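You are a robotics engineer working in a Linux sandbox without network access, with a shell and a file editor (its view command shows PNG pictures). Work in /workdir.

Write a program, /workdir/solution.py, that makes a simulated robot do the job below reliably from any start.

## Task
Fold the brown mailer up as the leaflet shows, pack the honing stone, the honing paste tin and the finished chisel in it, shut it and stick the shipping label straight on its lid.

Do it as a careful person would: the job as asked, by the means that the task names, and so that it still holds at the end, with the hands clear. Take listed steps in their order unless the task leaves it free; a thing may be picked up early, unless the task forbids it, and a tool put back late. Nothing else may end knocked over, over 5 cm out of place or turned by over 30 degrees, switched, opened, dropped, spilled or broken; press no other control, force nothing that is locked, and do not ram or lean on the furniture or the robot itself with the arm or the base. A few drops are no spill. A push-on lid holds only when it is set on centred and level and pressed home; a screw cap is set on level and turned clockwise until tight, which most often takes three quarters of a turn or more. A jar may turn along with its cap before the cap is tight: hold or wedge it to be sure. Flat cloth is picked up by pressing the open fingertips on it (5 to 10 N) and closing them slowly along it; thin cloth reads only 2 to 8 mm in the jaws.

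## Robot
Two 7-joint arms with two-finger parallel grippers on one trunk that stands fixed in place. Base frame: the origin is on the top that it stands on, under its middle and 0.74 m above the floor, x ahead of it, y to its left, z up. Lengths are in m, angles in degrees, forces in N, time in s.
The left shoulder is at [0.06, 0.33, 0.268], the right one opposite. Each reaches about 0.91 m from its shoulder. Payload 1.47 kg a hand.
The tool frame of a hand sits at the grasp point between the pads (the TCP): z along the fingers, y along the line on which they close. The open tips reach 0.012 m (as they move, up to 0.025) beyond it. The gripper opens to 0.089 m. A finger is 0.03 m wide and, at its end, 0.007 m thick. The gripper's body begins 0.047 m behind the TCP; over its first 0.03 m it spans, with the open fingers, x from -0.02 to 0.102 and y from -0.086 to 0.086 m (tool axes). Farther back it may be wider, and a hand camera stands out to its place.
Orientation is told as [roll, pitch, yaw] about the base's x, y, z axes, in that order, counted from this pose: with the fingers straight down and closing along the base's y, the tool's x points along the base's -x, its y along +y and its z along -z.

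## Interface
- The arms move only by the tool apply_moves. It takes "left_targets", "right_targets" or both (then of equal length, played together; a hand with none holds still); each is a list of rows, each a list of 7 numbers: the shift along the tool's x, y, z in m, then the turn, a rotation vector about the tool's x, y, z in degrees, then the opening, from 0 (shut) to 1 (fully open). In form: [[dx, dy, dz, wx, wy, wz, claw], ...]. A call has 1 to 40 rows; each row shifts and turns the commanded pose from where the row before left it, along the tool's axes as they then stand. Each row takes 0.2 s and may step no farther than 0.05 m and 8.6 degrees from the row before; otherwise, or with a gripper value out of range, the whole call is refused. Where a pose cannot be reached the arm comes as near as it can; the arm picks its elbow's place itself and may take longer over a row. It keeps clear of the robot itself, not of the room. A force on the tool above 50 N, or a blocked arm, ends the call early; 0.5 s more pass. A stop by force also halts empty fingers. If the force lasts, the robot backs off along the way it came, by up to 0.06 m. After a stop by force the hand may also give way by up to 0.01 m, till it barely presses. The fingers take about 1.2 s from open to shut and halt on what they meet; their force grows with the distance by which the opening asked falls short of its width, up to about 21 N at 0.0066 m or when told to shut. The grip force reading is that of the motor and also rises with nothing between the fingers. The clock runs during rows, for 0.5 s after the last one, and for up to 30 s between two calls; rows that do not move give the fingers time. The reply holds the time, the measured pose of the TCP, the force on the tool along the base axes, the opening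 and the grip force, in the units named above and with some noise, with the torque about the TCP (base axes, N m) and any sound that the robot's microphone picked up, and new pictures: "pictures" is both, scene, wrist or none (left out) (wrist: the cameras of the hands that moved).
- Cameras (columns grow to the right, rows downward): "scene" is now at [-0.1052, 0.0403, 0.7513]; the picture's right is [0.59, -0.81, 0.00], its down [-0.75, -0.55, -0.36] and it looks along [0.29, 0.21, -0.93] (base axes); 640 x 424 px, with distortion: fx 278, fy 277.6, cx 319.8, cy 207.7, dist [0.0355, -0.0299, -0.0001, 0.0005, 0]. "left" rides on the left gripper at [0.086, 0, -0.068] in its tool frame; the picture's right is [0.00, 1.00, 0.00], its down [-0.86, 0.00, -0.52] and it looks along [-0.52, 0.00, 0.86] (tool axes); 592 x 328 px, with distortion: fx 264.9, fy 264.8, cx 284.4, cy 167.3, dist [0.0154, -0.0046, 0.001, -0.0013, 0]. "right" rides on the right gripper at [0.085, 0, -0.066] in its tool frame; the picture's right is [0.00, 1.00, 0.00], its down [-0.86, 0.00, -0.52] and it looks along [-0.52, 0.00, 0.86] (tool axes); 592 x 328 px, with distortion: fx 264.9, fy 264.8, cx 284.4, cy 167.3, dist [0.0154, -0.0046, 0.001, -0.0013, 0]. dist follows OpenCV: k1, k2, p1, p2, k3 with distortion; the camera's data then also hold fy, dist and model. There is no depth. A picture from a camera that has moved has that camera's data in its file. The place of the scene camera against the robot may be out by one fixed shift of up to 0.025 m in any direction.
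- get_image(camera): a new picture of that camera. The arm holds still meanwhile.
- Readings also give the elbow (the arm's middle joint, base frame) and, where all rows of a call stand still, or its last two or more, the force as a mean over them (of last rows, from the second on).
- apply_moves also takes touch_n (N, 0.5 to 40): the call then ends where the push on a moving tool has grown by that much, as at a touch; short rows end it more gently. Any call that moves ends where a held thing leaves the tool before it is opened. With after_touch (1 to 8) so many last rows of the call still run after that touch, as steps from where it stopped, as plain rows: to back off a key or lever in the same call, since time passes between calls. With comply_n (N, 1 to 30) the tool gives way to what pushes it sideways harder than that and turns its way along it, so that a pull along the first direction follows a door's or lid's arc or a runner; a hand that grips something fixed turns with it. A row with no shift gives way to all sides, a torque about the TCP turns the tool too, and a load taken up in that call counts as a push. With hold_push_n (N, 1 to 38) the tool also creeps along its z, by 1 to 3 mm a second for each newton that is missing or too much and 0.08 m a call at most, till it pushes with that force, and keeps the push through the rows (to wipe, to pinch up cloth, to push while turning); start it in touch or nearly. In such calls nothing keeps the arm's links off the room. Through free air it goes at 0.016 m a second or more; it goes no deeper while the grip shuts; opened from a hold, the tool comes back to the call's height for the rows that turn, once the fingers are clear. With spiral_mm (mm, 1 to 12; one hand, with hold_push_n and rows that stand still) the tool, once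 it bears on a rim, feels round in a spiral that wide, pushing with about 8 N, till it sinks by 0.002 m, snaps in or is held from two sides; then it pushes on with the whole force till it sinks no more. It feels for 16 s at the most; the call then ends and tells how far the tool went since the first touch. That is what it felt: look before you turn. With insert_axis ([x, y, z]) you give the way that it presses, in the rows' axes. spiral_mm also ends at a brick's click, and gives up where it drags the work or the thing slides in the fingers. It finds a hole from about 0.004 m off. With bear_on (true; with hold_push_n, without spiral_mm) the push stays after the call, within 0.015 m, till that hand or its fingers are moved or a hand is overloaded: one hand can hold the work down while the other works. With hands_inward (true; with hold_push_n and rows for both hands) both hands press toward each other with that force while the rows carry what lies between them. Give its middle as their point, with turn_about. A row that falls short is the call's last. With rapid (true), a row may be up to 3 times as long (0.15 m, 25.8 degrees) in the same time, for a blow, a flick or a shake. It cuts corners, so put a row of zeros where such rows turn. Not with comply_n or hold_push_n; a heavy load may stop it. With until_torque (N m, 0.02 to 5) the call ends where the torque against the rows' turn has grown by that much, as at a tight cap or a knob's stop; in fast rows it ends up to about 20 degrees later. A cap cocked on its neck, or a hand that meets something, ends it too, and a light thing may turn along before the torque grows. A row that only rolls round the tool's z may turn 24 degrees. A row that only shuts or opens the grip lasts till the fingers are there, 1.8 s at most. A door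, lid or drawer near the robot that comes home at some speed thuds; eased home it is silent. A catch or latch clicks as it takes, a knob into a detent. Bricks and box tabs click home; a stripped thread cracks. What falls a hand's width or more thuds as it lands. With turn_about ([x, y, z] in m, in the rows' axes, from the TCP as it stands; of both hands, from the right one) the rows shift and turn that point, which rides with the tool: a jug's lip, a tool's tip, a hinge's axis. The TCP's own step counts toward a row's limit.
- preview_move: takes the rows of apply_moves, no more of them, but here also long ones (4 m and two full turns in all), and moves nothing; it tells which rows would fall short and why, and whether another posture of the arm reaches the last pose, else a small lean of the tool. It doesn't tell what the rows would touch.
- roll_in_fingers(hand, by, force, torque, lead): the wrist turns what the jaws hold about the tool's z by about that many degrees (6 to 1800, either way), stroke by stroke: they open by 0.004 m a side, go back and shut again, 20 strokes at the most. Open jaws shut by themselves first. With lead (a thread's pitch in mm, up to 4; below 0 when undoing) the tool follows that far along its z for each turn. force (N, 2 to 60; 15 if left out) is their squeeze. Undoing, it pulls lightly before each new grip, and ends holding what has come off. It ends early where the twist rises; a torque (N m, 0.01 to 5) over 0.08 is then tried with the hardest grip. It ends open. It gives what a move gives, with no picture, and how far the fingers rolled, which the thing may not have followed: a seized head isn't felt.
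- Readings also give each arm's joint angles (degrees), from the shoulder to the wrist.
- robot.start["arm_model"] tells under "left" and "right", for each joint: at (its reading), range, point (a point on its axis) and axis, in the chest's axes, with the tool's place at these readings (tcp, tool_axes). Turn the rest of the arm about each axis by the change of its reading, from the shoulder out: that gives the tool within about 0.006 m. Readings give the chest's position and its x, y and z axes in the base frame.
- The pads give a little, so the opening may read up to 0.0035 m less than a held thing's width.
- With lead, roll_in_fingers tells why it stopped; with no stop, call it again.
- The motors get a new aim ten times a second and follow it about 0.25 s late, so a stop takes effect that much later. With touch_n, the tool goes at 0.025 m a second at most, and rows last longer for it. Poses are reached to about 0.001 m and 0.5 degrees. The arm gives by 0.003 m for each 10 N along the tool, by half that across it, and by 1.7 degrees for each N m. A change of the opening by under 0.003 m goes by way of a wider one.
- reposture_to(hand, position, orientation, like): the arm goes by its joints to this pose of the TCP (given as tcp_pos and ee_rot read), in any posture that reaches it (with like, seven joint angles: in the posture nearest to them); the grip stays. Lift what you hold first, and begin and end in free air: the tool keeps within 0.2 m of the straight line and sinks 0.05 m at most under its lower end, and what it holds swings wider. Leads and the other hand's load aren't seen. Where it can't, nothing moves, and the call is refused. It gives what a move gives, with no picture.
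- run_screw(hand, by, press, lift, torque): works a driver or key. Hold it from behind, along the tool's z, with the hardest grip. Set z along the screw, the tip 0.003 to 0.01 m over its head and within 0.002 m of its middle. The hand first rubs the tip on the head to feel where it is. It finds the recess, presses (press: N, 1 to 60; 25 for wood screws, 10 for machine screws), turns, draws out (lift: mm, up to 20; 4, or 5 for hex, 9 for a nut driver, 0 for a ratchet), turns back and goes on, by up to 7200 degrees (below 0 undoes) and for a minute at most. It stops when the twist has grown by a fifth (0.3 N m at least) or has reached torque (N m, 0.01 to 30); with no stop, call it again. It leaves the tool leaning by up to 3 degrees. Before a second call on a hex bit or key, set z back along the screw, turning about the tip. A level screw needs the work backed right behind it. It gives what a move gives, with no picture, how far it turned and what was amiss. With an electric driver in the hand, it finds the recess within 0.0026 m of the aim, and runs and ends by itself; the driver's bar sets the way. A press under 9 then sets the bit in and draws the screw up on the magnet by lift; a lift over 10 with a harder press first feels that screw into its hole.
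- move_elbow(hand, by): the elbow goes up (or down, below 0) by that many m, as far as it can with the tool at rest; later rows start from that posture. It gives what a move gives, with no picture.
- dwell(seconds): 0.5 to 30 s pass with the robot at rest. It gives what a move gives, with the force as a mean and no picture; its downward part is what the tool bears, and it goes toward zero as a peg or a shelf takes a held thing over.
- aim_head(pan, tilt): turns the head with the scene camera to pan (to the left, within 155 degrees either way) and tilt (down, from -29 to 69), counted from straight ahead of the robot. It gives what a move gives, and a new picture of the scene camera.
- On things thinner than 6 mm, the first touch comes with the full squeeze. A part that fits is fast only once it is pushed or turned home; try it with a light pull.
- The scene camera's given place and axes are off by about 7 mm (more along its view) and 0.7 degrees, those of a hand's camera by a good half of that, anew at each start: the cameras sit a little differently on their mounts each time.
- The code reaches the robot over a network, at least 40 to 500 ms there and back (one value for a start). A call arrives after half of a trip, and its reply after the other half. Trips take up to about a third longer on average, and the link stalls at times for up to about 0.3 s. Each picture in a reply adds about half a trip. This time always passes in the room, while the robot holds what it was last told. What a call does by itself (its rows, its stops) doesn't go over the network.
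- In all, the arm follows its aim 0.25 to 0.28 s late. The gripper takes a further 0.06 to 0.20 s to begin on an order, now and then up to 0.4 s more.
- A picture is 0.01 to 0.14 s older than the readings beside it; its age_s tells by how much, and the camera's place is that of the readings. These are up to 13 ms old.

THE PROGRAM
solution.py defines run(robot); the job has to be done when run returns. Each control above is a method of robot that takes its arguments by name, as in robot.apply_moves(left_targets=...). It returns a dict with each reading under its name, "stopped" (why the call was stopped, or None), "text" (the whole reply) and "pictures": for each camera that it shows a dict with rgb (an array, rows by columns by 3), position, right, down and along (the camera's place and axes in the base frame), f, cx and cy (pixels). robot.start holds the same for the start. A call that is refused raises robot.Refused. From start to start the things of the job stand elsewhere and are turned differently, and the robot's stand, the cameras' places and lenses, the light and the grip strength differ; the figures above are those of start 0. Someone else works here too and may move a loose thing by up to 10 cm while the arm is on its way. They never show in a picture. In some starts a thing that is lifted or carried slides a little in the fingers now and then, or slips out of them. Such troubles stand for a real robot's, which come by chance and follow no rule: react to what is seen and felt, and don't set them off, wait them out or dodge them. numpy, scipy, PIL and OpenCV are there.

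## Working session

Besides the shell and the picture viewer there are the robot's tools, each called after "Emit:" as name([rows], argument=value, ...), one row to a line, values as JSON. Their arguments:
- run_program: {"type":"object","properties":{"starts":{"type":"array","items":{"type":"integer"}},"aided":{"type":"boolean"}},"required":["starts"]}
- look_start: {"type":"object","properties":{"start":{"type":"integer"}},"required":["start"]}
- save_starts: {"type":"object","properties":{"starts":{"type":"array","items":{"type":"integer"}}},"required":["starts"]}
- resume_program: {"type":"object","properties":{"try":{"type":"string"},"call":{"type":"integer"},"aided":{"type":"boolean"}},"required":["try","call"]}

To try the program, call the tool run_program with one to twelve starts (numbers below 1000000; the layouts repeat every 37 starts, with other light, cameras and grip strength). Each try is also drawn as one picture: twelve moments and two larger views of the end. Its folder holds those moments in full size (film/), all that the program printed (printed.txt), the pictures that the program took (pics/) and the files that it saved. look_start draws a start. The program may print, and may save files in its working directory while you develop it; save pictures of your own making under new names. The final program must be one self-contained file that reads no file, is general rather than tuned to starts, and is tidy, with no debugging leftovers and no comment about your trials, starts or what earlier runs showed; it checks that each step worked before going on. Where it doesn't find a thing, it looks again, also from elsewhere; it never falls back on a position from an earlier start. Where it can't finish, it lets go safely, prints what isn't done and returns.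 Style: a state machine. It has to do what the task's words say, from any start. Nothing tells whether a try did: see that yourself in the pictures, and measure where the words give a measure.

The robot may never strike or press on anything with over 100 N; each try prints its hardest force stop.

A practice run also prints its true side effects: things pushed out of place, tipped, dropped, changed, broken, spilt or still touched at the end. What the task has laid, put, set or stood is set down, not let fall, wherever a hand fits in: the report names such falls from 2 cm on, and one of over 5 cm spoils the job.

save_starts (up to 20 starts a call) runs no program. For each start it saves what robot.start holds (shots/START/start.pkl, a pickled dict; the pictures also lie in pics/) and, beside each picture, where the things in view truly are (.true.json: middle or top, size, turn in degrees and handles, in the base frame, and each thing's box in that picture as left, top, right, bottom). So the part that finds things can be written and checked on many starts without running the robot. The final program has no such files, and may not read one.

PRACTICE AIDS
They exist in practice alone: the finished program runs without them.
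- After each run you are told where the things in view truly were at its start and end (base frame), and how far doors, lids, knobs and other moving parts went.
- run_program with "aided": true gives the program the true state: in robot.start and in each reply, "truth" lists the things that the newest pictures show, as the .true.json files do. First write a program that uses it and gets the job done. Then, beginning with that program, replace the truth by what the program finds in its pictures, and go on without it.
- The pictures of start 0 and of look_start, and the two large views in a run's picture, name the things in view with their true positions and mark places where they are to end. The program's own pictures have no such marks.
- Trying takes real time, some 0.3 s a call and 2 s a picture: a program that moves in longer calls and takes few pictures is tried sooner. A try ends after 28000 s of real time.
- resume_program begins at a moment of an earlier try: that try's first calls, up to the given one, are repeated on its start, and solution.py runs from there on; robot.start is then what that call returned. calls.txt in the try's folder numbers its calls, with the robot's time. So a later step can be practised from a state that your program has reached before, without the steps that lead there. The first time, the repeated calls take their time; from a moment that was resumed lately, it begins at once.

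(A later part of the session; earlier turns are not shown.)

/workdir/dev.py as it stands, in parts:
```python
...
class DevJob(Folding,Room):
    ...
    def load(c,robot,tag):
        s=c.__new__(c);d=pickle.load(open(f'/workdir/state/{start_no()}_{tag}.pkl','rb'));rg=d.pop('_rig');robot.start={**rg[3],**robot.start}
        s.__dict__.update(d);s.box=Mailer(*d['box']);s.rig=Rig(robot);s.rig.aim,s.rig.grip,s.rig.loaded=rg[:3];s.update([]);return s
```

```bash
cd /workdir; cat src/a_core.py src/b_mailer.py
```

```text
import cv2
import numpy as np
from scipy import ndimage, optimize, spatial
from scipy.spatial.transform import Rotation

HANDS = ("left", "right")
EX, EY, UP = np.eye(3)
SPAN = 0.089                        # full opening of a gripper
HOME_AXES = np.diag([-1.0, 1.0, -1.0])
SHOULDER = {"left": np.array([0.06, 0.33, 0.268]), "right": np.array([0.06, -0.33, 0.268])}
PARK = {"left": np.array([0.36, 0.48, 0.24]), "right": np.array([0.36, -0.48, 0.24])}
STILL = [(None,)]                   # a waypoint that stays where it is


class Failed(Exception):
    """A step could not be done, or its check showed that it did not work."""


# ---------------------------------------------------------------- geometry

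def vec(*values):
    return np.array(values, float)


def unit(v):
    return np.asarray(v, float) / np.linalg.norm(v)


def turn(axis, degrees):
    return Rotation.from_rotvec(np.radians(degrees) * unit(axis)).as_matrix()


def sin(degrees):
    return np.sin(np.radians(degrees))


def cos(degrees):
    return np.cos(np.radians(degrees))


def heading(v):
    return float(np.degrees(np.arctan2(v[1], v[0])))


def wrap(degrees, period=360.0):
    return (degrees + period / 2) % period - period / 2


def angle_between(a, b):
    return np.degrees(Rotation.from_matrix(a.T @ b).magnitude())


def tool_axes(camera_side, lean_to=None, lean=0.0):
    """Fingers down, camera toward camera_side, then the wrist leaned toward lean_to."""
    x = unit(vec(camera_side[0], camera_side[1], 0))
    axes = np.stack([x, np.cross(-UP, x), -UP], 1)
    return axes if lean_to is None else turn(np.cross(UP, lean_to), lean) @ axes


def tip_reach(grip):
    """How far the fingertips stand beyond the TCP at this opening."""
    return np.interp(grip, [0, .12, .25, .38, .5, .62, .75, .88, 1],
                     [24.3, 24.9, 25.1, 24.8, 23.8, 22.1, 19.6, 16.2, 12.3]) / 1000


def tip_offset(axes, grip, side=None):
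    """From the TCP to midway between the tips, or to the pad's end of the finger that lies toward side."""
    across = 0.0 if side is None else np.sign(axes[:, 1] @ side) * grip * SPAN / 2
    return axes @ vec(0, across, tip_reach(grip))


def tip_at(point, axes, grip, side=None):
    """The waypoint that puts that tip at point."""
    return point - tip_offset(axes, grip, side), axes, grip


def other(hand):
    return "right" if hand == "left" else "left"


def side_of(hand):
    return 1 if hand == "left" else -1


# ---------------------------------------------------------------- the arms

def column(x, y, radius, top):
    return np.array([(x + radius * cos(a), y + radius * sin(a), z)
                     for a in range(0, 360, 30) for z in np.arange(0, top, 0.025)])


TRUNK = np.vstack([column(-0.014, 0, 0.055, 0.6), column(0.06, 0.33, 0.065, 0.34), column(0.06, -0.33, 0.065, 0.34)])


def arm_balls(hand, position, axes, grip):
    """Balls (centres, radii) that enclose a hand, its wrist and its forearm, the elbow being up."""
    half = grip * SPAN / 2
    pairs = [(0, half + 0.004, 0.012, 0.017), (0, half + 0.009, -0.015, 0.017), (0, half + 0.035, -0.045, 0.02),
             (0, 0.022, -0.07, 0.038), (0, 0.018, -0.125, 0.04)]
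    balls = np.array(pairs + [(x, -y, z, r) for x, y, z, r in pairs]
                     + [(-0.04, 0, -0.1, 0.027), (0.094, 0, -0.082, 0.03), (0.06, 0, -0.105, 0.015),
                        (0, 0, -0.175, 0.048), (0, 0, -0.225, 0.05), (0, 0, -0.265, 0.05)])
    knee = position - 0.247 * axes[:, 2]
    outward = (knee - SHOULDER[hand]) * vec(1, 1, 0)
    wrist = knee - 0.076 * unit(outward - axes[:, 2] * (outward @ axes[:, 2]))
    reach = wrist - SHOULDER[hand]
    length = np.clip(np.linalg.norm(reach), 0.13, 0.64)
    along = (0.298 ** 2 - 0.351 ** 2 + length ** 2) / (2 * length)
    upward = unit(UP - unit(reach) * unit(reach)[2])
    elbow = SHOULDER[hand] + unit(reach) * along + upward * np.sqrt(0.298 ** 2 - along ** 2)
    forearm = wrist + np.outer((0, 0.2, 0.4, 0.7, 1), elbow - wrist)
    return np.vstack([position + balls[:, :3] @ axes.T, forearm]), np.r_[balls[:, 3], 0.06, 0.055, 0.055, 0.06, 0.065]


class Rig:
    """The robot, with the commanded pose of each hand kept in the base frame."""

    def __init__(self, robot):
        self.robot = robot
        self.reply = robot.start
        self.aim, self.grip = {}, {}
        self.loaded = set()         # hands whose commanded pose has crept away in a force-controlled move
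        self.keep_off()
        for hand in HANDS:
            self.resync(hand)
            self.grip[hand] = float(np.clip(self.width(hand) / SPAN, 0, 1))

    def call(self, name, **arguments):
        self.reply = {**self.reply, **getattr(self.robot, name)(**arguments)}
        return self.reply

    def pose(self, hand):
        axes = Rotation.from_euler("xyz", self.reply[hand + "_ee_rot"], degrees=True).as_matrix()
        return vec(*self.reply[hand + "_tcp_pos"]), axes @ HOME_AXES

    def width(self, hand):
        return self.reply[hand + "_gripper_width"]

    def force(self, hand):
        return vec(*self.reply[hand + "_wrist_force"])

    def tip(self, hand, side=None):
        position, axes = self.pose(hand)
        return position + tip_offset(axes, self.width(hand) / SPAN, side)

    def resync(self, hand):
        self.aim[hand] = self.pose(hand)

    def _poses(self, hand, waypoints, step, swing):
        """One pose per row. A waypoint is (position, axes, grip); what is left out or None stays."""
        position, axes = self.aim[hand]
        grip, poses = self.grip[hand], []
        for waypoint in waypoints:
            given = (*waypoint, None, None)[:3]
            goal, goal_axes, grip = (old if new is None else new for new, old in zip(given, (position, axes, grip)))
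            spin = Rotation.from_matrix(axes.T @ goal_axes).as_rotvec()
            rows = max(np.linalg.norm(goal - position) / step, np.degrees(np.linalg.norm(spin)) / swing)
            rows = max(1, int(np.ceil(rows - 1e-6)))
            for part in np.arange(1, rows + 1) / rows:
                poses.append((position + (goal - position) * part,
                              axes @ Rotation.from_rotvec(spin * part).as_matrix(), grip))
            position, axes = goal, goal_axes
        return poses

    def play(self, paths, step=0.045, swing=8.4, **options):
        """Runs waypoints for one or both hands. Returns why the move ended early, or None."""
        plans = {hand: self._poses(hand, path, step, swing) for hand, path in paths.items()}
        length = max(len(plan) for plan in plans.values())
        for plan in plans.values():
            plan += plan[-1:] * (length - len(plan))
        for first in range(0, length, 40):
            targets = {}
            for hand, plan in plans.items():
                rows = targets[hand + "_targets"] = []
                for goal, goal_axes, grip in plan[first:first + 40]:
                    position, axes = self.aim[hand]
                    spin = np.degrees(Rotation.from_matrix(axes.T @ goal_axes).as_rotvec())
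                    rows.append([float(v) for v in (*(axes.T @ (goal - position)), *spin, grip)])
                    self.aim[hand], self.grip[hand] = (goal, goal_axes), grip
            reply = self.call("apply_moves", **targets, **options)
            reason = reply["stopped"] or ("out of reach" if "out of reach" in reply["text"] else None)
            for hand in plans:
                if "hold_push_n" in options:
                    self.loaded.add(hand)
                if reason or hand in self.loaded:
                    self.resync(hand)
                if "hold_push_n" not in options:
                    self.loaded.discard(hand)
            if reason:
                return reason
        return None

    def move(self, hand, waypoints, **options):
        return self.play({hand: waypoints}, **options)

    @staticmethod
    def must(reason):
        if reason:
            raise Failed("a move ended early: " + reason)

    def shift(self, hand, by, grip=None, **options):
        return self.move(hand, [(self.aim[hand][0] + by, None, grip)], **options)

    def set_grip(self, hand, grip):
        return self.move(hand, [(None, None, grip)])

    def route(self, hand, goal, height, vias=()):
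        """Waypoints up to height, round the shoulder and down to goal. The wrist rolls the way that
        its last joint allows: all along the way, or between the two places vias."""
        position, axes = self.aim[hand]
        shoulder = SHOULDER[hand]

        def polar(place, tool):
            lean = Rotation.align_vectors([tool[:, 2]], [-UP])[0]
            bearing = heading(place - 0.25 * tool[:, 2] - shoulder)
            roll = wrap(bearing - heading(lean.inv().apply(tool[:, 0])))
            return vec(np.hypot(*(place - shoulder)[:2]), heading(place - shoulder), max(place[2], height),
                       *lean.as_rotvec(), bearing, roll)

        def pose(radius, azimuth, z, lean_x, lean_y, lean_z, bearing, roll):
            place = vec(shoulder[0] + radius * cos(azimuth), shoulder[1] + radius * sin(azimuth), z)
            upright = tool_axes((cos(bearing - roll), sin(bearing - roll)))
            return place, Rotation.from_rotvec((lean_x, lean_y, lean_z)).as_matrix() @ upright

        stops = [polar(position, axes), polar(*goal[:2])]
        joint = -side_of(hand) * self.reply[hand + "_joint angles"][6]
        if abs(stops[0][7]) > 120 and abs(joint) > 120:
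            stops[0][7] = joint + wrap(stops[0][7] - joint)
        stops[1:1] = [np.r_[polar(via, HOME_AXES)[:7], stop[7]] for via, stop in zip(vias, stops)]
        path = [(*pose(*stops[0]), self.grip[hand])] if position[2] < height - 0.002 else []
        for first, last in zip(stops, stops[1:]):
            (p, a), (q, b) = pose(*first), pose(*last)
            roll = abs(last[7] - first[7] - last[6] + first[6]) + np.degrees(np.linalg.norm((last - first)[3:6])) / 2
            rows = int(np.ceil(max(np.linalg.norm(q - p) / 0.042, roll / 8, angle_between(a, b) / 8, 1)))
            path += [(*pose(*(first + (last - first) * part / rows)), goal[2]) for part in range(1, rows + 1)]
        return path + [goal]

    def travel(self, hand, goal, height=0.0):
        """Brings a hand to goal through free air, at that height at least, and clear of the other arm
        and of what stands about."""
        start, end = self.aim[hand][0], goal[0]
        near_start, near_end = (SHOULDER[hand] * vec(1, 1, 0) + 0.28 * unit((p - SHOULDER[hand]) * vec(1, 1, 0))
                                for p in (start, end))
        ends = [(pose, self.gaps(hand, pose) - 0.005) for pose in ((*self.aim[hand], self.grip[hand]), goal)]

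        def free(pose):
            """Near its ends the way may be as narrow as it is there."""
            needed = [gaps + 0.2 * np.hypot(*(pose[0] - at[0])[:2]) + 0.0002 * angle_between(pose[1], at[1])
                      for at, gaps in ends]
            return (self.gaps(hand, pose) >= np.min(needed + [vec(0.035, 0.018)], axis=0)).all()

        for vias in ((), (start, start), (end, end), (near_start, end), (start, near_end),
                     (near_start, near_end), (PARK[hand], PARK[hand])):
            for level in np.arange(max(height, min(start[2], end[2])), 0.42, 0.04):
                path = self.route(hand, goal, level, vias)
                if all(free(pose) for pose in self._poses(hand, path, 0.02, 10)):
                    return self.must(self.move(hand, path))
        raise Failed("no free way was found for the " + hand + " hand")

    def gaps(self, hand, pose):
        """How far that hand would be from the other arm, and from what stands about."""
        own, own_radii = arm_balls(hand, *pose)
        centres, radii = arm_balls(other(hand), *self.aim[other(hand)], self.grip[other(hand)])
        return vec((np.linalg.norm(own[:, None] - centres, axis=2) - own_radii[:, None] - radii).min(),
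                   (self.obstacles.query(own)[0] - own_radii).min())

    def keep_off(self, *point_sets):
        self.obstacles = spatial.cKDTree(np.vstack([TRUNK, *point_sets]))

    def park(self, hand, height=0.2):
        self.travel(hand, (PARK[hand], tool_axes(EX), self.grip[hand]), height)

    def push(self, hand, waypoints, direction, force, **options):
        """Runs waypoints while the hand keeps up a force along direction."""
        axis = [float(v) for v in self.aim[hand][1].T @ unit(direction)]
        return self.move(hand, waypoints, hold_push_n=force, insert_axis=axis, **options)

    def press(self, hand, force, bias=0.0):
        """From just above a surface: down to the touch, then a push that lasts while the other hand works.
        The arm pushes askew at first; that is taken out, but for the sideways force bias."""
        if not self.shift(hand, -0.03 * UP, touch_n=4, step=0.005):
            raise Failed("nothing was felt under the holding hand")
        self.push(hand, STILL * 4, -UP, force, bear_on=True)
        for _ in range(2):
            askew = self.force(hand) * vec(1, 1, 0) + bias
            if np.linalg.norm(askew) > 2:
                self.push(hand, [(self.aim[hand][0] + 0.00055 * askew,)] + STILL * 2, -UP, force, bear_on=True)


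# ---------------------------------------------------------------- the mailer

CARD = 0.003
FRONT, BACK, LID, TUCK = 0.0615, -0.0617, -0.125, -0.243        # creases of the flat blank, along its x
EAR, SIDE, TOP, INNER, WING = 0.1049, 0.1083, 0.1713, 0.1781, 0.097     # and along its y
WALL = 0.063
SIDE_REACH = 0.239
SIDES = (1, -1)


def blank_panels():
    """name: (parent, a point of the crease, the way from it to the free edge, outline), as the blank lies flat.
    Its x runs from the middle of the base to the front wall, its y to the left."""
    def mirrored(half):
        return half + [(x, -y) for x, y in half[::-1]]

    def both_ends(half):
        return half + [(-x, y) for x, y in half[::-1]]

    panels = {"base": (None, None, None, mirrored([(61.5, 108.3), (-61.7, 108.3)])),
              "front": ("base", FRONT * EX, EX, mirrored([(61.5, 104.9), (124.5, 104.9)])),
              "back": ("base", BACK * EX, -EX, mirrored([(-61.7, 104.9), (-125, 104.9)])),
              "lid": ("back", LID * EX, -EX, mirrored([(-125, 97), (-243, 97)])),
              "tuck": ("lid", TUCK * EX, -EX, mirrored([(-243, 92), (-288, 92), (-300, 80)]))}
    ear = [(65, 104.9), (65, 162), (105, 162), (121, 145), (121, 104.9)]
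    for side in SIDES:
        for name, parent, crease, outline in (
                ("front ear", "front", EAR, ear), ("back ear", "back", EAR, [(-x, y) for x, y in ear]),
                ("outer", "base", SIDE, both_ends([(63, 108.3), (63, 171.3)])),
                ("top", ("outer", side), TOP, both_ends([(60, 171.3), (60, 178.1)])),
                ("inner", ("top", side), INNER, both_ends([(58, 178.1), (55, 239)])),
                ("wing", "lid", WING, [(-125, 97), (-140, 125), (-178, 151), (-222, 151), (-243, 97)])):
            panels[name, side] = (parent, side * crease * EY, side * EY, [(x, side * y) for x, y in outline])
    return {name: (*panel[:3], np.array(panel[3]) / 1000) for name, panel in panels.items()}


PANELS = blank_panels()


class Mailer:
    """Where the mailer stands and how far each crease is folded, in degrees."""

    def __init__(self, centre, facing, folds=None):
        self.centre, self.facing = vec(centre[0], centre[1], 0), facing
        self.x, self.y = vec(cos(facing), sin(facing), 0), vec(-sin(facing), cos(facing), 0)
        self.folds = {name: 0.0 for name in PANELS if name != "base"} | (folds or {})

    def folded(self, folds):
        return Mailer(self.centre, self.facing, self.folds | folds)

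    def moved(self, centre, facing):
        return Mailer(centre, facing, self.folds)

    def at(self, x, y, z=0.0):
        return self.centre + x * self.x + y * self.y + z * UP

    def local(self, points):
        return (points - self.centre) @ np.stack([self.x, self.y, UP], 1)

    def frame(self, name):
        """Rotation and shift that take a panel from the flat blank, whose mid-plane is z = 0, to its place."""
        parent, crease, outward, _ = PANELS[name]
        if parent is None:
            return np.stack([self.x, self.y, UP], 1), self.centre + CARD / 2 * UP
        rotation, shift = self.frame(parent)
        fold = turn(np.cross(outward, UP), self.folds[name])
        return rotation @ fold, shift + rotation @ (crease - fold @ crease)

    def on(self, name, x, y, inward=0.0):
        rotation, shift = self.frame(name)
        return rotation @ vec(x, y, inward) + shift

    def points(self, spacing=0.02):
        """Points all over the card."""
        found = []
        for name, (*_, outline) in PANELS.items():
            rotation, shift = self.frame(name)
            found.append(spread(outline, spacing) @ rotation[:, :2].T + shift)
        return np.vstack(found)


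def spread(outline, spacing):
    """Points along a convex outline and within it."""
    rim = np.vstack([np.linspace(a, b, int(np.linalg.norm(b - a) / spacing) + 2)[:-1]
                     for a, b in zip(outline, np.roll(outline, -1, 0))])
    middle = outline.mean(0)
    rings = int(np.ptp(outline, axis=0).min() / 2 / spacing) + 1
    return np.vstack([middle + (rim - middle) * part / rings for part in range(1, rings + 1)] + [middle])


def arc(outward, degrees, radius, behind=0.0):
    """From a level crease to a point of its flap, which lay toward outward and is folded up by degrees;
    behind is the distance from the flap's mid-plane toward its outer face."""
    return (radius * cos(degrees) + behind * sin(degrees)) * outward + (radius * sin(degrees) - behind * cos(degrees)) * UP
```

```bash
cd /workdir; cat src/e_fold.py src/f_room.py dev.py
```

```text
# ---------------------------------------------------------------- folding

def near_hand(side):
    """The hand on that side of the mailer."""
    return "left" if side > 0 else "right"


def overfold(rest):
    """How far a crease has to be folded to spring back to rest."""
    return (rest + 18) / 0.68


def sweep(outward, angle, reach, depth):
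    """From a level crease to the tip of shut, upright fingers whose back has pushed its flap to angle:
    at the flap's edge, with the tip lower by depth, and from 90 degrees on at its outer face."""
    if angle < 90:
        return arc(outward, angle, reach, CARD / 2) + 0.013 * outward - depth * UP
    return arc(outward, angle, reach - depth, np.interp(angle, [90, 120, 155], [0.0145, 0.009, 0.0035]))


class Folding:
    """The steps of the leaflet up to the open tray."""

    def hold_down(self, hand, spot, axes, force, bias=0.0):
        self.rig.travel(hand, tip_at(spot + 0.018 * UP, axes, 0))
        self.rig.press(hand, force, bias)

    def lift_off(self, hand, by=0.05, grip=None):
        """Draws a hand back along its fingers."""
        self.rig.shift(hand, -by * self.rig.aim[hand][1][:, 2], grip)

    def pry(self, hand, crease, outward, reach, force, angle, camera_side):
        """Bends up a flap that lies flat: the flank of the shut fingers presses on its cut edge and takes it along."""
        rig = self.rig
        rig.travel(hand, tip_at(crease + (reach + 0.022) * outward + 0.011 * UP, tool_axes(camera_side), 0))
        rig.shift(hand, -0.017 * UP, touch_n=2, step=0.004)
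        if not rig.shift(hand, -0.016 * outward - 0.0005 * UP, touch_n=2.5, step=0.002):
            raise Failed("the edge of the card was not felt")
        for part in (0.6, 1):
            rig.must(rig.push(hand, STILL * 3, -outward - 0.2 * UP, part * force))
        seated = rig.aim[hand][0] - arc(outward, 0, reach)
        rig.must(rig.push(hand, [(seated + arc(outward, a, reach),) for a in np.linspace(0, angle, 11)[1:]],
                          -arc(outward, angle / 3, 1), force))
        rig.shift(hand, arc(outward, 0, reach + 0.012) - arc(outward, angle, reach) * vec(1, 1, 0), step=0.015)

    def raise_front_wall(self):
        rig, box = self.rig, self.box
        side = 1 if box.centre[1] > 0 else -1
        hand, holder = near_hand(side), near_hand(-side)
        rig.park(hand)
        self.hold_down(holder, box.at(-0.018, 0.02 * side), tool_axes(side * box.y), 26, 2 * box.x)
        self.pry(hand, box.on("base", FRONT, 0.028 * side), box.x, WALL, 13, 40, box.x)
        box = self.look()
        if box.folds["front"] < 7:
            raise Failed("the front wall did not come up")
        crease, axes = box.on("base", FRONT, 0.06 * side), tool_axes(-side * box.y, box.x, 25)

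        def under(angle, depth):
            return tip_at(crease + arc(box.x, angle, WALL, CARD / 2) + depth * axes[:, 2], axes, 0.33, box.x)
        rig.travel(hand, tip_at(crease + (WALL + 0.008) * box.x + 0.002 * UP, axes, 0.33, box.x))
        rig.move(hand, [tip_at(crease + (WALL - 0.003) * box.x + 0.002 * UP, axes, 0.33, box.x)] + STILL, step=0.005)
        rig.move(hand, [under(*at) for at in ((14, 0.007), (22, 0.008), (30, 0.01), (40, 0.014), (50, 0.021),
                                              (58, 0.028), (63, 0.033))], step=0.01)
        rig.move(hand, [self.on_front_wall(box, side, 65, 0.2)], step=0.004)
        rig.set_grip(hand, 0)
        if rig.width(hand) < 0.001:
            raise Failed("the front wall was not caught")
        self.lift_off(holder)
        rig.park(holder)
        rig.move(hand, [self.on_front_wall(box, side, a) for a in (72, 80, 88)])
        goal, self.side = self.room_for_lid()
        box = self.slide(hand, side, box, goal, 88)
        rig.move(hand, [self.on_front_wall(box, side, a) for a in (95, 102, 108, 100, 90, 80, 70, 60)])
        rig.set_grip(hand, 0.3)
        self.lift_off(hand)
        self.look()

    def on_front_wall(self, box, side, angle, grip=0):
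        """The waypoint of a hand that has the front wall, at that angle, between its fingers."""
        return tip_at(box.on("base", FRONT, 0.06 * side) + arc(box.x, angle, 0.03),
                      tool_axes(-side * box.y, box.x, 90 - angle), grip)

    def slide(self, hand, side, box, goal, angle):
        """Draws the mailer over the table by its front wall."""
        way = [box.moved(box.centre + (goal.centre - box.centre) * part, box.facing + (goal.facing - box.facing) * part)
               for part in np.linspace(0, 1, 6)]
        poses = [self.on_front_wall(stop, side, angle) for stop in way]
        self.rig.move(hand, [(place + 0.003 * UP, axes, grip) for place, axes, grip in poses] + poses[-1:],
                      step=0.015, swing=3)
        return way[-1]

    def raise_back_wall(self):
        rig, box, side = self.rig, self.box, self.side
        hand, holder = near_hand(-side), near_hand(side)
        self.hold_down(holder, box.at(0, 0.158 * side), tool_axes(box.x, side * box.y, 33), 19)
        self.pry(hand, box.on("base", BACK, 0.115 * side), -box.x, 0.176, 6, 40, box.x)
        box = self.look()
        rest = box.folds["back"]
        if rest < 7:
            raise Failed("the back wall did not come up")
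        axes = tool_axes(-side * box.y)

        def behind(angle):
            crease = box.on("base", BACK, side * np.interp(angle, [105, 135], [0.131, 0.105]))
            depth = np.interp(angle, [rest, rest + 30, 110, 140], [min(0.028, 0.171 * sin(rest) - 0.006), 0.013, 0.013, 0.06])
            return tip_at(crease + sweep(-box.x, angle, 0.171, depth), axes, 0)
        place = behind(rest)[0]
        rig.travel(hand, (place - 0.008 * box.x, axes, 0))
        rig.move(hand, [behind(a) for a in np.linspace(rest, 100, 15)], step=0.02)
        self.look()
        rig.move(hand, [behind(a) for a in np.linspace(100, 158, 12)] + STILL, step=0.02)
        self.look()
        rig.move(hand, [behind(a) for a in np.linspace(158, 68, 15)], step=0.03)
        box = self.look()
        crease = box.on("base", FRONT, 0.085 * side)
        rest = box.folds["front"]
        way = [tip_at(crease + sweep(box.x, a, WALL, 0.014), axes, 0) for a in np.linspace(rest, 153, 16)]
        rig.travel(hand, (way[0][0] + 0.008 * box.x, axes, 0))
        rig.move(hand, way + STILL, step=0.01)
        self.look()
        rig.move(hand, way[:2:-1], step=0.02)
        self.lift_off(hand)
        self.look()


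def gap_to_rectangle(points, centre, facing, size):
    """How far the nearest of the points is from a rectangle on the table."""
    local = (points[..., :2] - centre[:2]) @ turn(UP, facing)[:2, :2]
    return np.linalg.norm(np.maximum(np.abs(local) - vec(*size[:2]) / 2, 0), axis=-1).min(-1)


class Room:
    """Finds places on the table."""

    def room_for_lid(self):
        """Where the mailer can stand while its lid is swung up, and by which side's wing that is done."""
        box, best = self.box, (np.inf, None, None)
        blank = Mailer((0, 0), 0, {"front": 90}).points(0.03)
        start = gap_to_rectangle(box.points(0.03), *self.feeder)
        for x in np.arange(0.28, min(0.365, self.table_edge - 0.029), 0.01):
            for y in box.centre[1] + np.arange(-0.16, 0.161, 0.02):
                for facing in range(-30, 31, 10):
                    goal = box.moved((x, y), facing)
                    way = np.array([blank @ turn(UP, box.facing + (facing - box.facing) * part).T
                                    + box.centre + (goal.centre - box.centre) * part for part in (0.25, 0.5, 0.75, 1)])
                    if gap_to_rectangle(way, *self.feeder).min() < min(start, 0.02):
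                        continue
                    cost = np.linalg.norm(goal.centre - box.centre) + 0.002 * abs(facing) + 0.001 * abs(facing - box.facing)
                    cost += 10 * max(0, 0.008 - self.fixtures(way[-1]).min())
                    cost += sum(0.15 for item in self.items.values() if gap_to_rectangle(way, *item).min() < 0.015)
                    for side in SIDES:
                        finger, holder = goal.at(-0.26, 0.12 * side), goal.at(0, 0.16 * side)
                        lacks = (0.08 - self.fixtures(finger[None])[0], holder[0] + 0.03 - self.table_edge,
                                 0.08 - gap_to_rectangle(np.array([finger, holder + 0.05 * side * goal.y]), *self.feeder),
                                 abs(finger[1]) - 0.15, 0.085 - finger[0])
                        best = min(best, (cost + 20 * np.maximum(lacks, 0).sum(), goal, side), key=lambda entry: entry[0])
        print('room', best[0], best[1].centre, best[1].facing, best[2])
        return best[1:]

    @staticmethod
    def fixtures(points):
        """How far points are from the feet of the mast and the arms."""
        feet = np.array([(-0.014, 0, 0.055), (0.06, 0.33, 0.065), (0.06, -0.33, 0.065)])
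        return (np.linalg.norm(points[:, None, :2] - feet[:, :2], axis=2) - feet[:, 2]).min(1)
"""dev harness: loads src/*.py into one namespace, adds logging + truth"""
import sys, glob, time, pickle, os
for f in sorted(glob.glob('/workdir/src/*.py')): exec(compile(open(f).read(),f,'exec'),globals())
np.set_printoptions(precision=4,suppress=True,linewidth=220)
TRUTH={}
class Spy:
    def __init__(s,robot):
        s._r=robot;s.start=robot.start;s.Refused=robot.Refused;s.n=0;s.take(robot.start);s.quiet=False
    def take(s,rep):
        for t in rep.get('truth') or []: TRUTH[t['name'].replace('brown mailer ','')]=t
    def __getattr__(s,name):
        f=getattr(s._r,name)
        def g(**k):
            s.n+=1;rep=f(**k);s.take(rep)
            fr=sys._getframe(1);names=[]
            while fr:
                if fr.f_code.co_name not in('call','play','move','shift','run','<lambda>','<module>','g') and ('/workdir' in fr.f_code.co_filename or 'solution' in fr.f_code.co_filename): names.append(f'{fr.f_code.co_name}:{fr.f_lineno}')
                fr=fr.f_back
            hs=[h for h in HANDS if h+'_targets' in k or k.get('hand')==h or np.linalg.norm(rep.get(h+'_wrist_force',0))>2.5]
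            extra=[l for l in rep['text'].split('\n') if not l.startswith(('left_','right_','time_s','chest','head','left joints','right joints','truth'))]
            ex=' | '.join(extra).replace("the force on the tool changed by as much as was asked; the commanded pose now lies on the row's line, as far along as the tool got",'touch')[:230]
            o=f"#{s.n} {rep.get('time_s',0):.0f}s {'<'.join(names[:2])} {name if name!='apply_moves' else ''}"
            for h in hs: o+=f" {h[0]}{np.round(np.array(rep[h+'_tcp_pos'])*1e3,1)} F={rep[h+'_wrist_force']} w={rep[h+'_gripper_width']*1e3:.1f}"+(f" T={rep[h+'_ft_torque']} q={np.round(rep[h+'_joint angles']).astype(int)}" if VERB[0] else '')
            if rep.get('truth'):
                T=rep['truth'];o+=' '+str({SHORT(t['name']):t['now'] for t in T if 'now' in t and abs(t['now'])>0.9})+str([(t['centre'],t['yaw'],t['tilt']) for t in T if t['name']=='brown mailer'])
            print(o,ex);return rep
        return g
VERB=[0]
def SHORT(n): return n.replace('brown mailer ','').replace('right ','+').replace('left ','-').replace(' wall','')
def log(): sys.stdout=open('log.txt','w',buffering=1)
def true_box():
    t=TRUTH['brown mailer'];R=turn(UP,t['yaw']-90);return vec(t['centre'][0],t['centre'][1],0),R[:,0],R[:,1]
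def start_no(): return int(os.getcwd().split('start')[-1].split('_')[0].split('/')[0])
def ang(n): return TRUTH[n]['now']
TNAME={'front':'front wall','back':'back wall','lid':'lid','tuck':'tuck flap'}
for _s,_n in((1,'right'),(-1,'left')):
    for _k,_v in(('front ear','front ear'),('back ear','back ear'),('outer','outer wall'),('top','wall top'),('inner','inner wall'),('wing','lid wing')): TNAME[_k,_s]=_n+' '+_v
def true_mailer(things,old=None):
    T={t['name'].replace('brown mailer ',''):t for t in things}
    b=T.get('brown mailer')
    folds=dict(old.folds) if old else {}
    for k,v in TNAME.items():
        if v in T: folds[k]=T[v]['now']
    if b is None and old is None: return None
    x0=[*b['centre'][:2],b['yaw']-90] if b else [*old.centre[:2],old.facing]
    def res(p):
        m=Mailer(p[:2],p[2],folds);o=[(p[0]-x0[0])*(1 if b else .01),(p[1]-x0[1])*(1 if b else .01),(p[2]-x0[2])*(.001 if b else 1e-5)]
        for k,v in TNAME.items():
            if v in T:
                R,sh=m.frame(PANELS[k][0]);out=R@PANELS[k][2];d=vec(*T[v]['pivot'])-(R@PANELS[k][1]+sh)
                if PANELS[k][0]=='base' or k[0] in('top','inner'): o+=list(d[:2])
                else: ax=np.cross(out,R[:,2]);o+=list((d-ax*(d@ax))[:2]*0.5)
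        return o
    p=optimize.least_squares(res,x0,x_scale=[.001,.001,.3]).x
    return Mailer(p[:2],p[2],folds)
EDGE=[.405,.432,.48,.489,.426,.399,.372,.48,.354,.474,.489,.387,.435,.48,.381,.372,.435,.354,.399,.351,.411,.387,.381,.489,.432,.375,.36,.432,.369,.423,.441,.429,.351,.471,.432,.408,.42]
class DevJob(Folding,Room):
    def __init__(s,robot,things=None):
        s.rig=Rig(robot) if robot else None;s.box=None;s.items={};s.feeder=(vec(0.1,0.55,0),0,(.12,.118));s.table_edge=EDGE[start_no()%37] if robot else 0
        s.update(things or robot.start['truth'])
    def update(s,things):
        s.box=true_mailer(things,s.box)
        for t in things:
            if t['name'] in('honing stone','honing paste tin','finished chisel'): s.items[t['name']]=(vec(*t['centre']),t['yaw'],t['size'])
            if t['name']=='shipping label' and not hasattr(s,'label'): s.label=t;s.feeder=(vec(*t['centre'])-0.02*turn(UP,t['yaw']-90)[:,0],t['yaw']-90,(.145,.12))
        if s.rig:
            c,f,(a,b)=s.feeder;rect=spread(np.array([(a,b),(a,-b),(-a,-b),(-a,b)])/2,0.02)@turn(UP,f)[:2,:2].T+c[:2]
            s.rig.keep_off(s.box.points(),np.c_[rect,np.full(len(rect),.075)])
    def look(s,camera='scene'):
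        s.update(s.rig.call('get_image',camera=camera)['truth']);return s.box
    def save(s,tag):
        d={k:v for k,v in s.__dict__.items() if k!='rig'};d['box']=(s.box.centre,s.box.facing,s.box.folds);d['_rig']=(s.rig.aim,s.rig.grip,s.rig.loaded,{k:v for k,v in s.rig.reply.items() if k!='pictures'})
        pickle.dump(d,open(f'/workdir/state/{start_no()}_{tag}.pkl','wb'));print('SAVED',tag,'at call',s.rig.robot.n+getattr(s,'n0',0))
    @classmethod
    def load(c,robot,tag):
        s=c.__new__(c);d=pickle.load(open(f'/workdir/state/{start_no()}_{tag}.pkl','rb'));rg=d.pop('_rig');robot.start={**rg[3],**robot.start}
        s.__dict__.update(d);s.box=Mailer(*d['box']);s.rig=Rig(robot);s.rig.aim,s.rig.grip,s.rig.loaded=rg[:3];s.update([]);return s
```

```bash
cd /workdir; cat kin.py lib0.py tools/last.sh; ls start0/pics; W=600 tools/last.sh 028 | tail -12; W=700 tools/last.sh 027 | tail -4;  W=700 tools/last.sh 025 | tail -4
```

```text
import numpy as np
from scipy.spatial.transform import Rotation as Rot
def skew(a): return np.array([[0,-a[2],a[1]],[a[2],0,-a[0]],[-a[1],a[0],0]])
class Kin:
    def __init__(s,start,h):
        m=start['arm_model'][h];c=np.array(start['chest position'])
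        s.at=np.radians(m['at']);s.lim=np.radians(m['range']);s.pt=np.array(m['point'])+c;s.ax=np.array(m['axis']);s.ax/=np.linalg.norm(s.ax,axis=1)[:,None]
        s.tcp=np.array(m['tcp'])+c;s.R=np.array(m['tool_axes']).T;s.K=[skew(a) for a in s.ax];s.K2=[k@k for k in s.K]
    def fk(s,q):
        R=np.eye(3);t=np.zeros(3);P=np.zeros((7,3));A=np.zeros((7,3))
        for i in range(7):
            P[i]=R@s.pt[i]+t;A[i]=R@s.ax[i];d=q[i]-s.at[i]
            R=R@(np.eye(3)+np.sin(d)*s.K[i]+(1-np.cos(d))*s.K2[i]);t=P[i]-R@s.pt[i]
        return R@s.tcp+t,R@s.R,P,A
    def ik(s,p,R,q,it=60,pull=None):
        q=np.array(q,float)
        for k in range(it):
            p0,R0,P,A=s.fk(q);e=np.r_[p-p0,0.3*Rot.from_matrix(R@R0.T).as_rotvec()]
            if np.linalg.norm(e)<2e-4 and (pull is None or k>25): return q,True
            J=np.vstack([np.cross(A,p0-P).T,0.3*A.T]);Ji=J.T@np.linalg.inv(J@J.T+1e-4*np.eye(6));dq=Ji@e
            if pull is not None and k<25: dq+=(np.eye(7)-Ji@J)@(pull-q)*0.3
            q=np.clip(q+dq*min(1,0.4/np.abs(dq).max()),s.lim[:,0],s.lim[:,1])
        return q,False
import numpy as np, cv2, time
from scipy.spatial.transform import Rotation as Rot
R0=np.diag([-1.,1,-1])
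def rpy(r): return Rot.from_euler('xyz',r,degrees=True).as_matrix()@R0
def pose(rep,h): return np.array(rep[h+'_tcp_pos'],float), rpy(rep[h+'_ee_rot'])
def rows_to(p,R,p1,R1,g,step=0.04,ang=8):
    n=int(max(1,np.ceil(np.linalg.norm(p1-p)/step),np.ceil(np.degrees(Rot.from_matrix(R.T@R1).magnitude())/ang)))
    w=Rot.from_matrix(R.T@R1).as_rotvec()/n
    out=[];Rc=R.copy()
    for i in range(n):
        out.append([*(Rc.T@(p1-p)/n),*np.degrees(w),g]);Rc=Rc@Rot.from_rotvec(w).as_matrix()
    return [[float(x) for x in r] for r in out]
import json
def loadpic(path):
    d=json.load(open(path[:-4]+'.json'))
    for k in ('position','right','down','along','dist'): d[k]=np.array(d[k],float)
    d['rgb']=cv2.imread(path)[:,:,::-1].copy()
    return d
def K(p): return np.array([[p['f'],0,p['cx']],[0,p.get('fy',p['f']),p['cy']],[0,0,1]])
def rays(p,uv):
    uv=np.array(uv,float).reshape(-1,1,2)
    n=cv2.undistortPoints(uv,K(p),np.array(p['dist'],float)).reshape(-1,2)
    return n[:,:1]*p['right']+n[:,1:]*p['down']+p['along']
def onplane(p,uv,z=0):
    d=rays(p,uv); return p['position']+d*((z-p['position'][2])/d[:,2])[:,None]
def project(p,X):
    X=np.asarray(X,float); sh=X.shape[:-1]; d=X.reshape(-1,3)-p['position']
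    z=d@p['along']; z=np.where(z<1e-3,np.nan,z); x=d@p['right']/z; y=d@p['down']/z
    k1,k2,p1,p2,k3=p['dist']; r2=x*x+y*y; r2=np.where(r2>3.0,np.nan,r2); s=1+k1*r2+k2*r2*r2+k3*r2**3
    xd=x*s+2*p1*x*y+p2*(r2+2*x*x); yd=y*s+p1*(r2+2*y*y)+2*p2*x*y
    return np.stack([p['f']*xd+p['cx'],p.get('fy',p['f'])*yd+p['cy']],-1).reshape(*sh,2)
def ortho(p,o,ex,ey,w,h,res):
    u,v=np.meshgrid(np.arange(w),np.arange(h))
    X=np.array(o)+u[...,None]*res*np.array(ex)+v[...,None]*res*np.array(ey)
    m=np.nan_to_num(project(p,X),nan=-99).astype(np.float32)
    return cv2.remap(p['rgb'],m[...,0],m[...,1],cv2.INTER_CUBIC)
def tri(ps,uvs):
    A=np.zeros((3,3));b=np.zeros(3)
    for p,uv in zip(ps,uvs):
        d=rays(p,uv)[0];d/=np.linalg.norm(d);M=np.eye(3)-np.outer(d,d);A+=M;b+=M@p['position']
    return np.linalg.solve(A,b)
def to_rpy(R): return [float(x) for x in Rot.from_matrix(R@R0.T).as_euler('xyz',degrees=True)]
CAMR=np.array([[0,1,0],[-0.8565,0,-0.5162],[-0.5162,0,0.8565]]).T  # right, down, along in tool
CAMP=np.array([0.086,0,-0.068])
def look_pose(eye,target,right):
    a=np.array(target,float)-eye;a/=np.linalg.norm(a);r=np.array(right,float);r-=a*(a@r);r/=np.linalg.norm(r);d=np.cross(a,r)
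    R=np.stack([r,d,a],1)@CAMR.T
    return np.array(eye)-R@CAMP,R
#!/bin/bash
# usage: last.sh [run-prefix] [from-line]
cd /workdir; p=${1:-$(ls runs | tail -1 | cut -c1-3)}
for d in runs/${p}_*; do echo "== $d"; sed "s/\[(\[/[/; s/get_image/pic/; s/ taken//; s/0\.\([0-9][0-9][0-9]\)/.\1/g; s/, /,/g; s/ (the readings are from after the stop); the commanded pose is now the measured one//; s/'//g; s/{}//; s/stopped in row/row/; s/  */ /g" $d/log.txt | tail -n +${2:-1} | cut -c1-${W:-230}; done
000_left.json
000_left.png
000_right.json
000_right.png
000_scene.json
000_scene.png
#3 11s press:281<hold_down:28 r[302.8 135.4 27.3] F=[-0.6,-0.6,1.2] w=0.1 [.321,.116,.002],90.0,0)] row 5 (right hand): touch
#4 12s push:276<press:283 r[304.2 137.2 26.8] F=[-6.0,-8.1,27.4] w=0.1 [.322,.117,.002],90.0,0)] 
#5 13s push:276<press:287 r[304.1 137. 26.9] F=[-0.9,0.2,25.4] w=0.1 [.322,.117,.002],90.0,0)] 
#6 16s travel:257<pry:37 l[467.6 141.3 38.6] F=[-0.5,-0.1,-0.8] w=0.1 r[304.1 137. 26.9] F=[-2.0,-1.3,27.4] w=0.1 [.322,.117,.002],90.0,0)] 
#7 18s pry:38<raise_front_wall:54 l[467.2 141.8 24.2] F=[0.7,0.0,0.5] w=0.1 r[304.1 137.1 26.8] F=[-2.0,-1.8,27.4] w=0.1 [.322,.117,.002],90.0,0)] row 5 (left hand): touch
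#8 20s pry:39<raise_front_wall:54 l[461.5 141.7 24.4] F=[0.0,0.4,2.3] w=0.1 r[304.1 137.1 26.8] F=[-1.1,-1.3,26.9] w=0.1 [.322,.117,.002],90.0,0)] row 6 (left hand): touch
#9 21s push:276<pry:42 l[461.1 141.8 24.6] F=[7.3,0.0,1.6] w=0.1 r[304.1 137.1 26.8] F=[-1.8,-0.7,26.8] w=0.1 [.322,.117,.002],90.0,0)] 
#10 23s push:276<pry:42 l[460.8 142.1 25.6] F=[12.3,0.4,0.8] w=0.1 r[304.1 137.1 26.8] F=[-2.2,-1.2,27.8] w=0.1 [.322,.117,.002],90.0,0)] 
#11 25s push:276<pry:44 l[450.7 142.9 58.4] F=[1.4,-0.3,0.2] w=0.1 {front: 8.5}[0.32,.117,.002],90.0,0)] the left wrist leant on something,up to 17 N | stops so far: 1,the hardest at 50 N | row 10 (right hand): the force on the tool passed its limit at 50 N (the readings are from after the stop) (hand on the other arm); 
FAILED a move ended early: row 10 (right hand): the force on the tool passed its limit at 50 N (the readings are from after the stop) (hand on the other arm); the commanded pose is now the measured one
[brown mailer,honing stone,inside,honing paste tin,finished chisel,shipping label,front,back,+outer,+front ear,+back ear,+wall top,-outer,lid,-front ear,-back ear]
24.91231369972229
#11 0s look:70<raise_front_wall:52 pic [.319,.116,.002],91.0,0)]
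FAILED the front wall did not come up
[brown mailer,honing stone,inside,honing paste tin,finished chisel,shipping label,front,back,+front ear,-outer,+outer,-back ear,+back ear,-front ear,-wall top,lid]
24.723729133605957
#9 0s look:70<raise_front_wall:51 pic [.313,.119,.002],89.0,0)]
FAILED the front wall did not come up
[brown mailer,honing stone,brown mailer inside,honing paste tin,finished chisel,shipping label,brown mailer front wall,brown mailer back wall,brown mailer right outer wall,brown mailer right front ear,brown mailer right back ear,brown mailer right wall top,brown mailer left front ear,brown mailer right inner wall,brown mailer left outer wall,brown mailer lid]
22.498140335083008
```

View /workdir/start0/pics/000_scene.png

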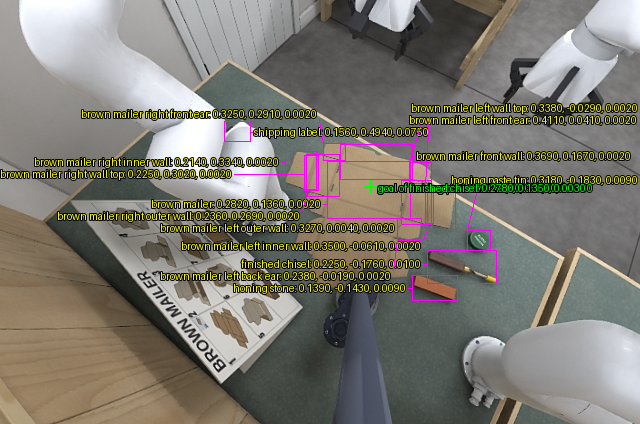

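```bash
cd /workdir; ls runs/028_start33 runs/028_start33/film; cat runs/027_start33/log.txt | head -12 | cut -c1-420; python3 -c "
import pickle,numpy as np
s=pickle.load(open('shots/33/start.pkl','rb'))
print(s.keys())
np.set_printoptions(precision=4,suppress=True)
for h in('left','right'):
    m=s['arm_model'][h]
    for k,v in m.items(): print(h,k,np.array(v).tolist())
"
```

```text
runs/028_start33:
calls.txt
film
film.png
log.txt
pics
printed.txt
solution.py

runs/028_start33/film:
00_0s.png
01_0s.png
02_6s.png
03_6s.png
04_12s.png
05_12s.png
06_18s.png
07_18s.png
08_25s.png
09_25s.png
10_25s.png
11_25s.png
#1 6s travel:252<park:269  l[360.  479.  240.2] F=[0.4, -0.1, 0.7] w=88.8 {}[([0.321, 0.116, 0.002], 90.0, 0)] 
#2 9s travel:252<hold_down:27  r[305.3 110.1  41.8] F=[-0.4, 0.4, 1.0] w=0.0 {}[([0.321, 0.116, 0.002], 90.0, 0)] 
#3 10s press:279<hold_down:28  r[304.9 110.2  27.4] F=[-0.7, -0.2, 1.0] w=0.0 {}[([0.321, 0.116, 0.002], 90.0, 0)] stopped in row 5 (right hand): touch
#4 12s push:274<press:281  r[306.7 111.7  27. ] F=[-7.8, -10.7, 31.0] w=0.0 {}[([0.322, 0.117, 0.002], 90.0, 0)] 
#5 13s push:274<press:285  r[306.4 111.4  27.1] F=[-0.8, 0.5, 27.5] w=0.0 {}[([0.322, 0.117, 0.002], 90.0, 0)] 
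#6 16s travel:252<pry:37  l[466.2 148.1  37.9] F=[0.8, 0.1, 0.4] w=0.0 r[306.4 111.4  27.1] F=[-1.6, 0.5, 27.7] w=0.0 {}[([0.322, 0.117, 0.002], 90.0, 0)] 
#7 18s pry:38<raise_front_wall:51  l[466.5 148.3  24.4] F=[0.0, -0.3, 0.4] w=0.0 r[306.4 111.4  27.1] F=[-0.8, 0.9, 27.2] w=0.0 {}[([0.322, 0.117, 0.002], 90.0, 0)] stopped in row 5 (left hand): touch
#8 19s push:274<pry:39  l[459.5 148.5  26.1] F=[0.2, 0.0, 0.3] w=0.0 {}[([0.319, 0.116, 0.002], 91.0, 0)] stops so far: 1, the hardest at 50 N | stopped in row 4 (right hand): the force on the tool passed its limit at 50 N (the readings are from after the stop); the commanded pose is now the measured one
#9 22s push:274<pry:41  l[410.9 148.8  48.8] F=[-0.3, 0.3, 0.4] w=0.0 {}[([0.319, 0.116, 0.002], 91.0, 0)] left hand out of reach, approached as far as the arm can: row 8 (row 8: the arm would meet the robot's body; short by 0.002 m and 0.0 degrees) | stops so far: 1, the hardest at 50 N
#10 23s pry:43<raise_front_wall:51  l[438.1 149.   48.6] F=[0.0, 0.3, 0.3] w=0.0 {}[([0.319, 0.116, 0.002], 91.0, 0)] stops so far: 1, the hardest at 50 N
#11 0s look:70<raise_front_wall:52 get_image {}[([0.319, 0.116, 0.002], 91.0, 0)] taken
FAILED the front wall did not come up
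dict_keys(['stopped', 'text', 'time_s', 'left_tcp_pos', 'left_ee_rot', 'left_wrist_force', 'left_ft_torque', 'left_gripper_width', 'left_grip_force', 'left_joint angles', 'left_elbow', 'right_tcp_pos', 'right_ee_rot', 'right_wrist_force', 'right_ft_torque', 'right_gripper_width', 'right_grip_force', 'right_joint angles', 'right_elbow', 'chest position', 'chest axes', 'head pan, tilt', 'pictures', 'arm_model'])
left at [35.94, -27.46, -17.25, 130.62, -8.1, 75.91, -157.49]
left range [[-175.0, 175.0], [-116.0, 118.0], [-175.0, 175.0], [-3.0, 181.0], [-175.0, 175.0], [-95.0, 178.0], [-175.0, 175.0]]
left point [[0.06, 0.33, 0.0], [0.06, 0.33, 0.0], [-0.0494, 0.4093, 0.26], [-0.0042, 0.3958, 0.2831], [0.3241, 0.2715, 0.2742], [0.3241, 0.2715, 0.2742], [0.3943, 0.2424, 0.1772]]
left axis [[0.0, 0.0, -1.0], [0.587, 0.8096, 0.0], [0.3733, -0.2707, -0.8873], [0.3475, 0.9276, -0.1367], [-0.896, 0.3715, 0.2434], [0.383, 0.9237, -0.0001], [0.0, 0.0001, 1.0]]
left slides [False, False, False, False, False, False, False]
left tcp [0.3943, 0.2424, 0.0274]
left tool_axes [[-1.0, 0.0001, 0.0], [0.0001, 1.0, -0.0001], [0.0, -0.0001, -1.0]]
right at [81.88, -26.53, -49.91, 123.42, -20.69, 75.36, -139.41]
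right range [[-175.0, 175.0], [-116.0, 118.0], [-175.0, 175.0], [-3.0, 181.0], [-175.0, 175.0], [-95.0, 178.0], [-175.0, 175.0]]
right point [[0.06, -0.33, 0.0], [0.06, -0.33, 0.0], [0.0415, -0.4596, 0.2622], [0.0855, -0.4353, 0.2773], [0.369, -0.2286, 0.2609], [0.369, -0.2286, 0.2609], [0.4267, -0.1792, 0.1639]]
right axis [[0.0, 0.0, 1.0], [-0.99, 0.1413, 0.0], [-0.0631, -0.4422, 0.8947], [-0.5408, 0.7686, 0.3418], [0.7349, 0.6294, -0.2527], [-0.6505, 0.7595, -0.0001], [0.0001, 0.0, -1.0]]
right slides [False, False, False, False, False, False, False]
right tcp [0.4267, -0.1792, 0.0141]
right tool_axes [[-1.0, 0.0002, -0.0001], [0.0002, 1.0, 0.0], [0.0001, 0.0, -1.0]]
```

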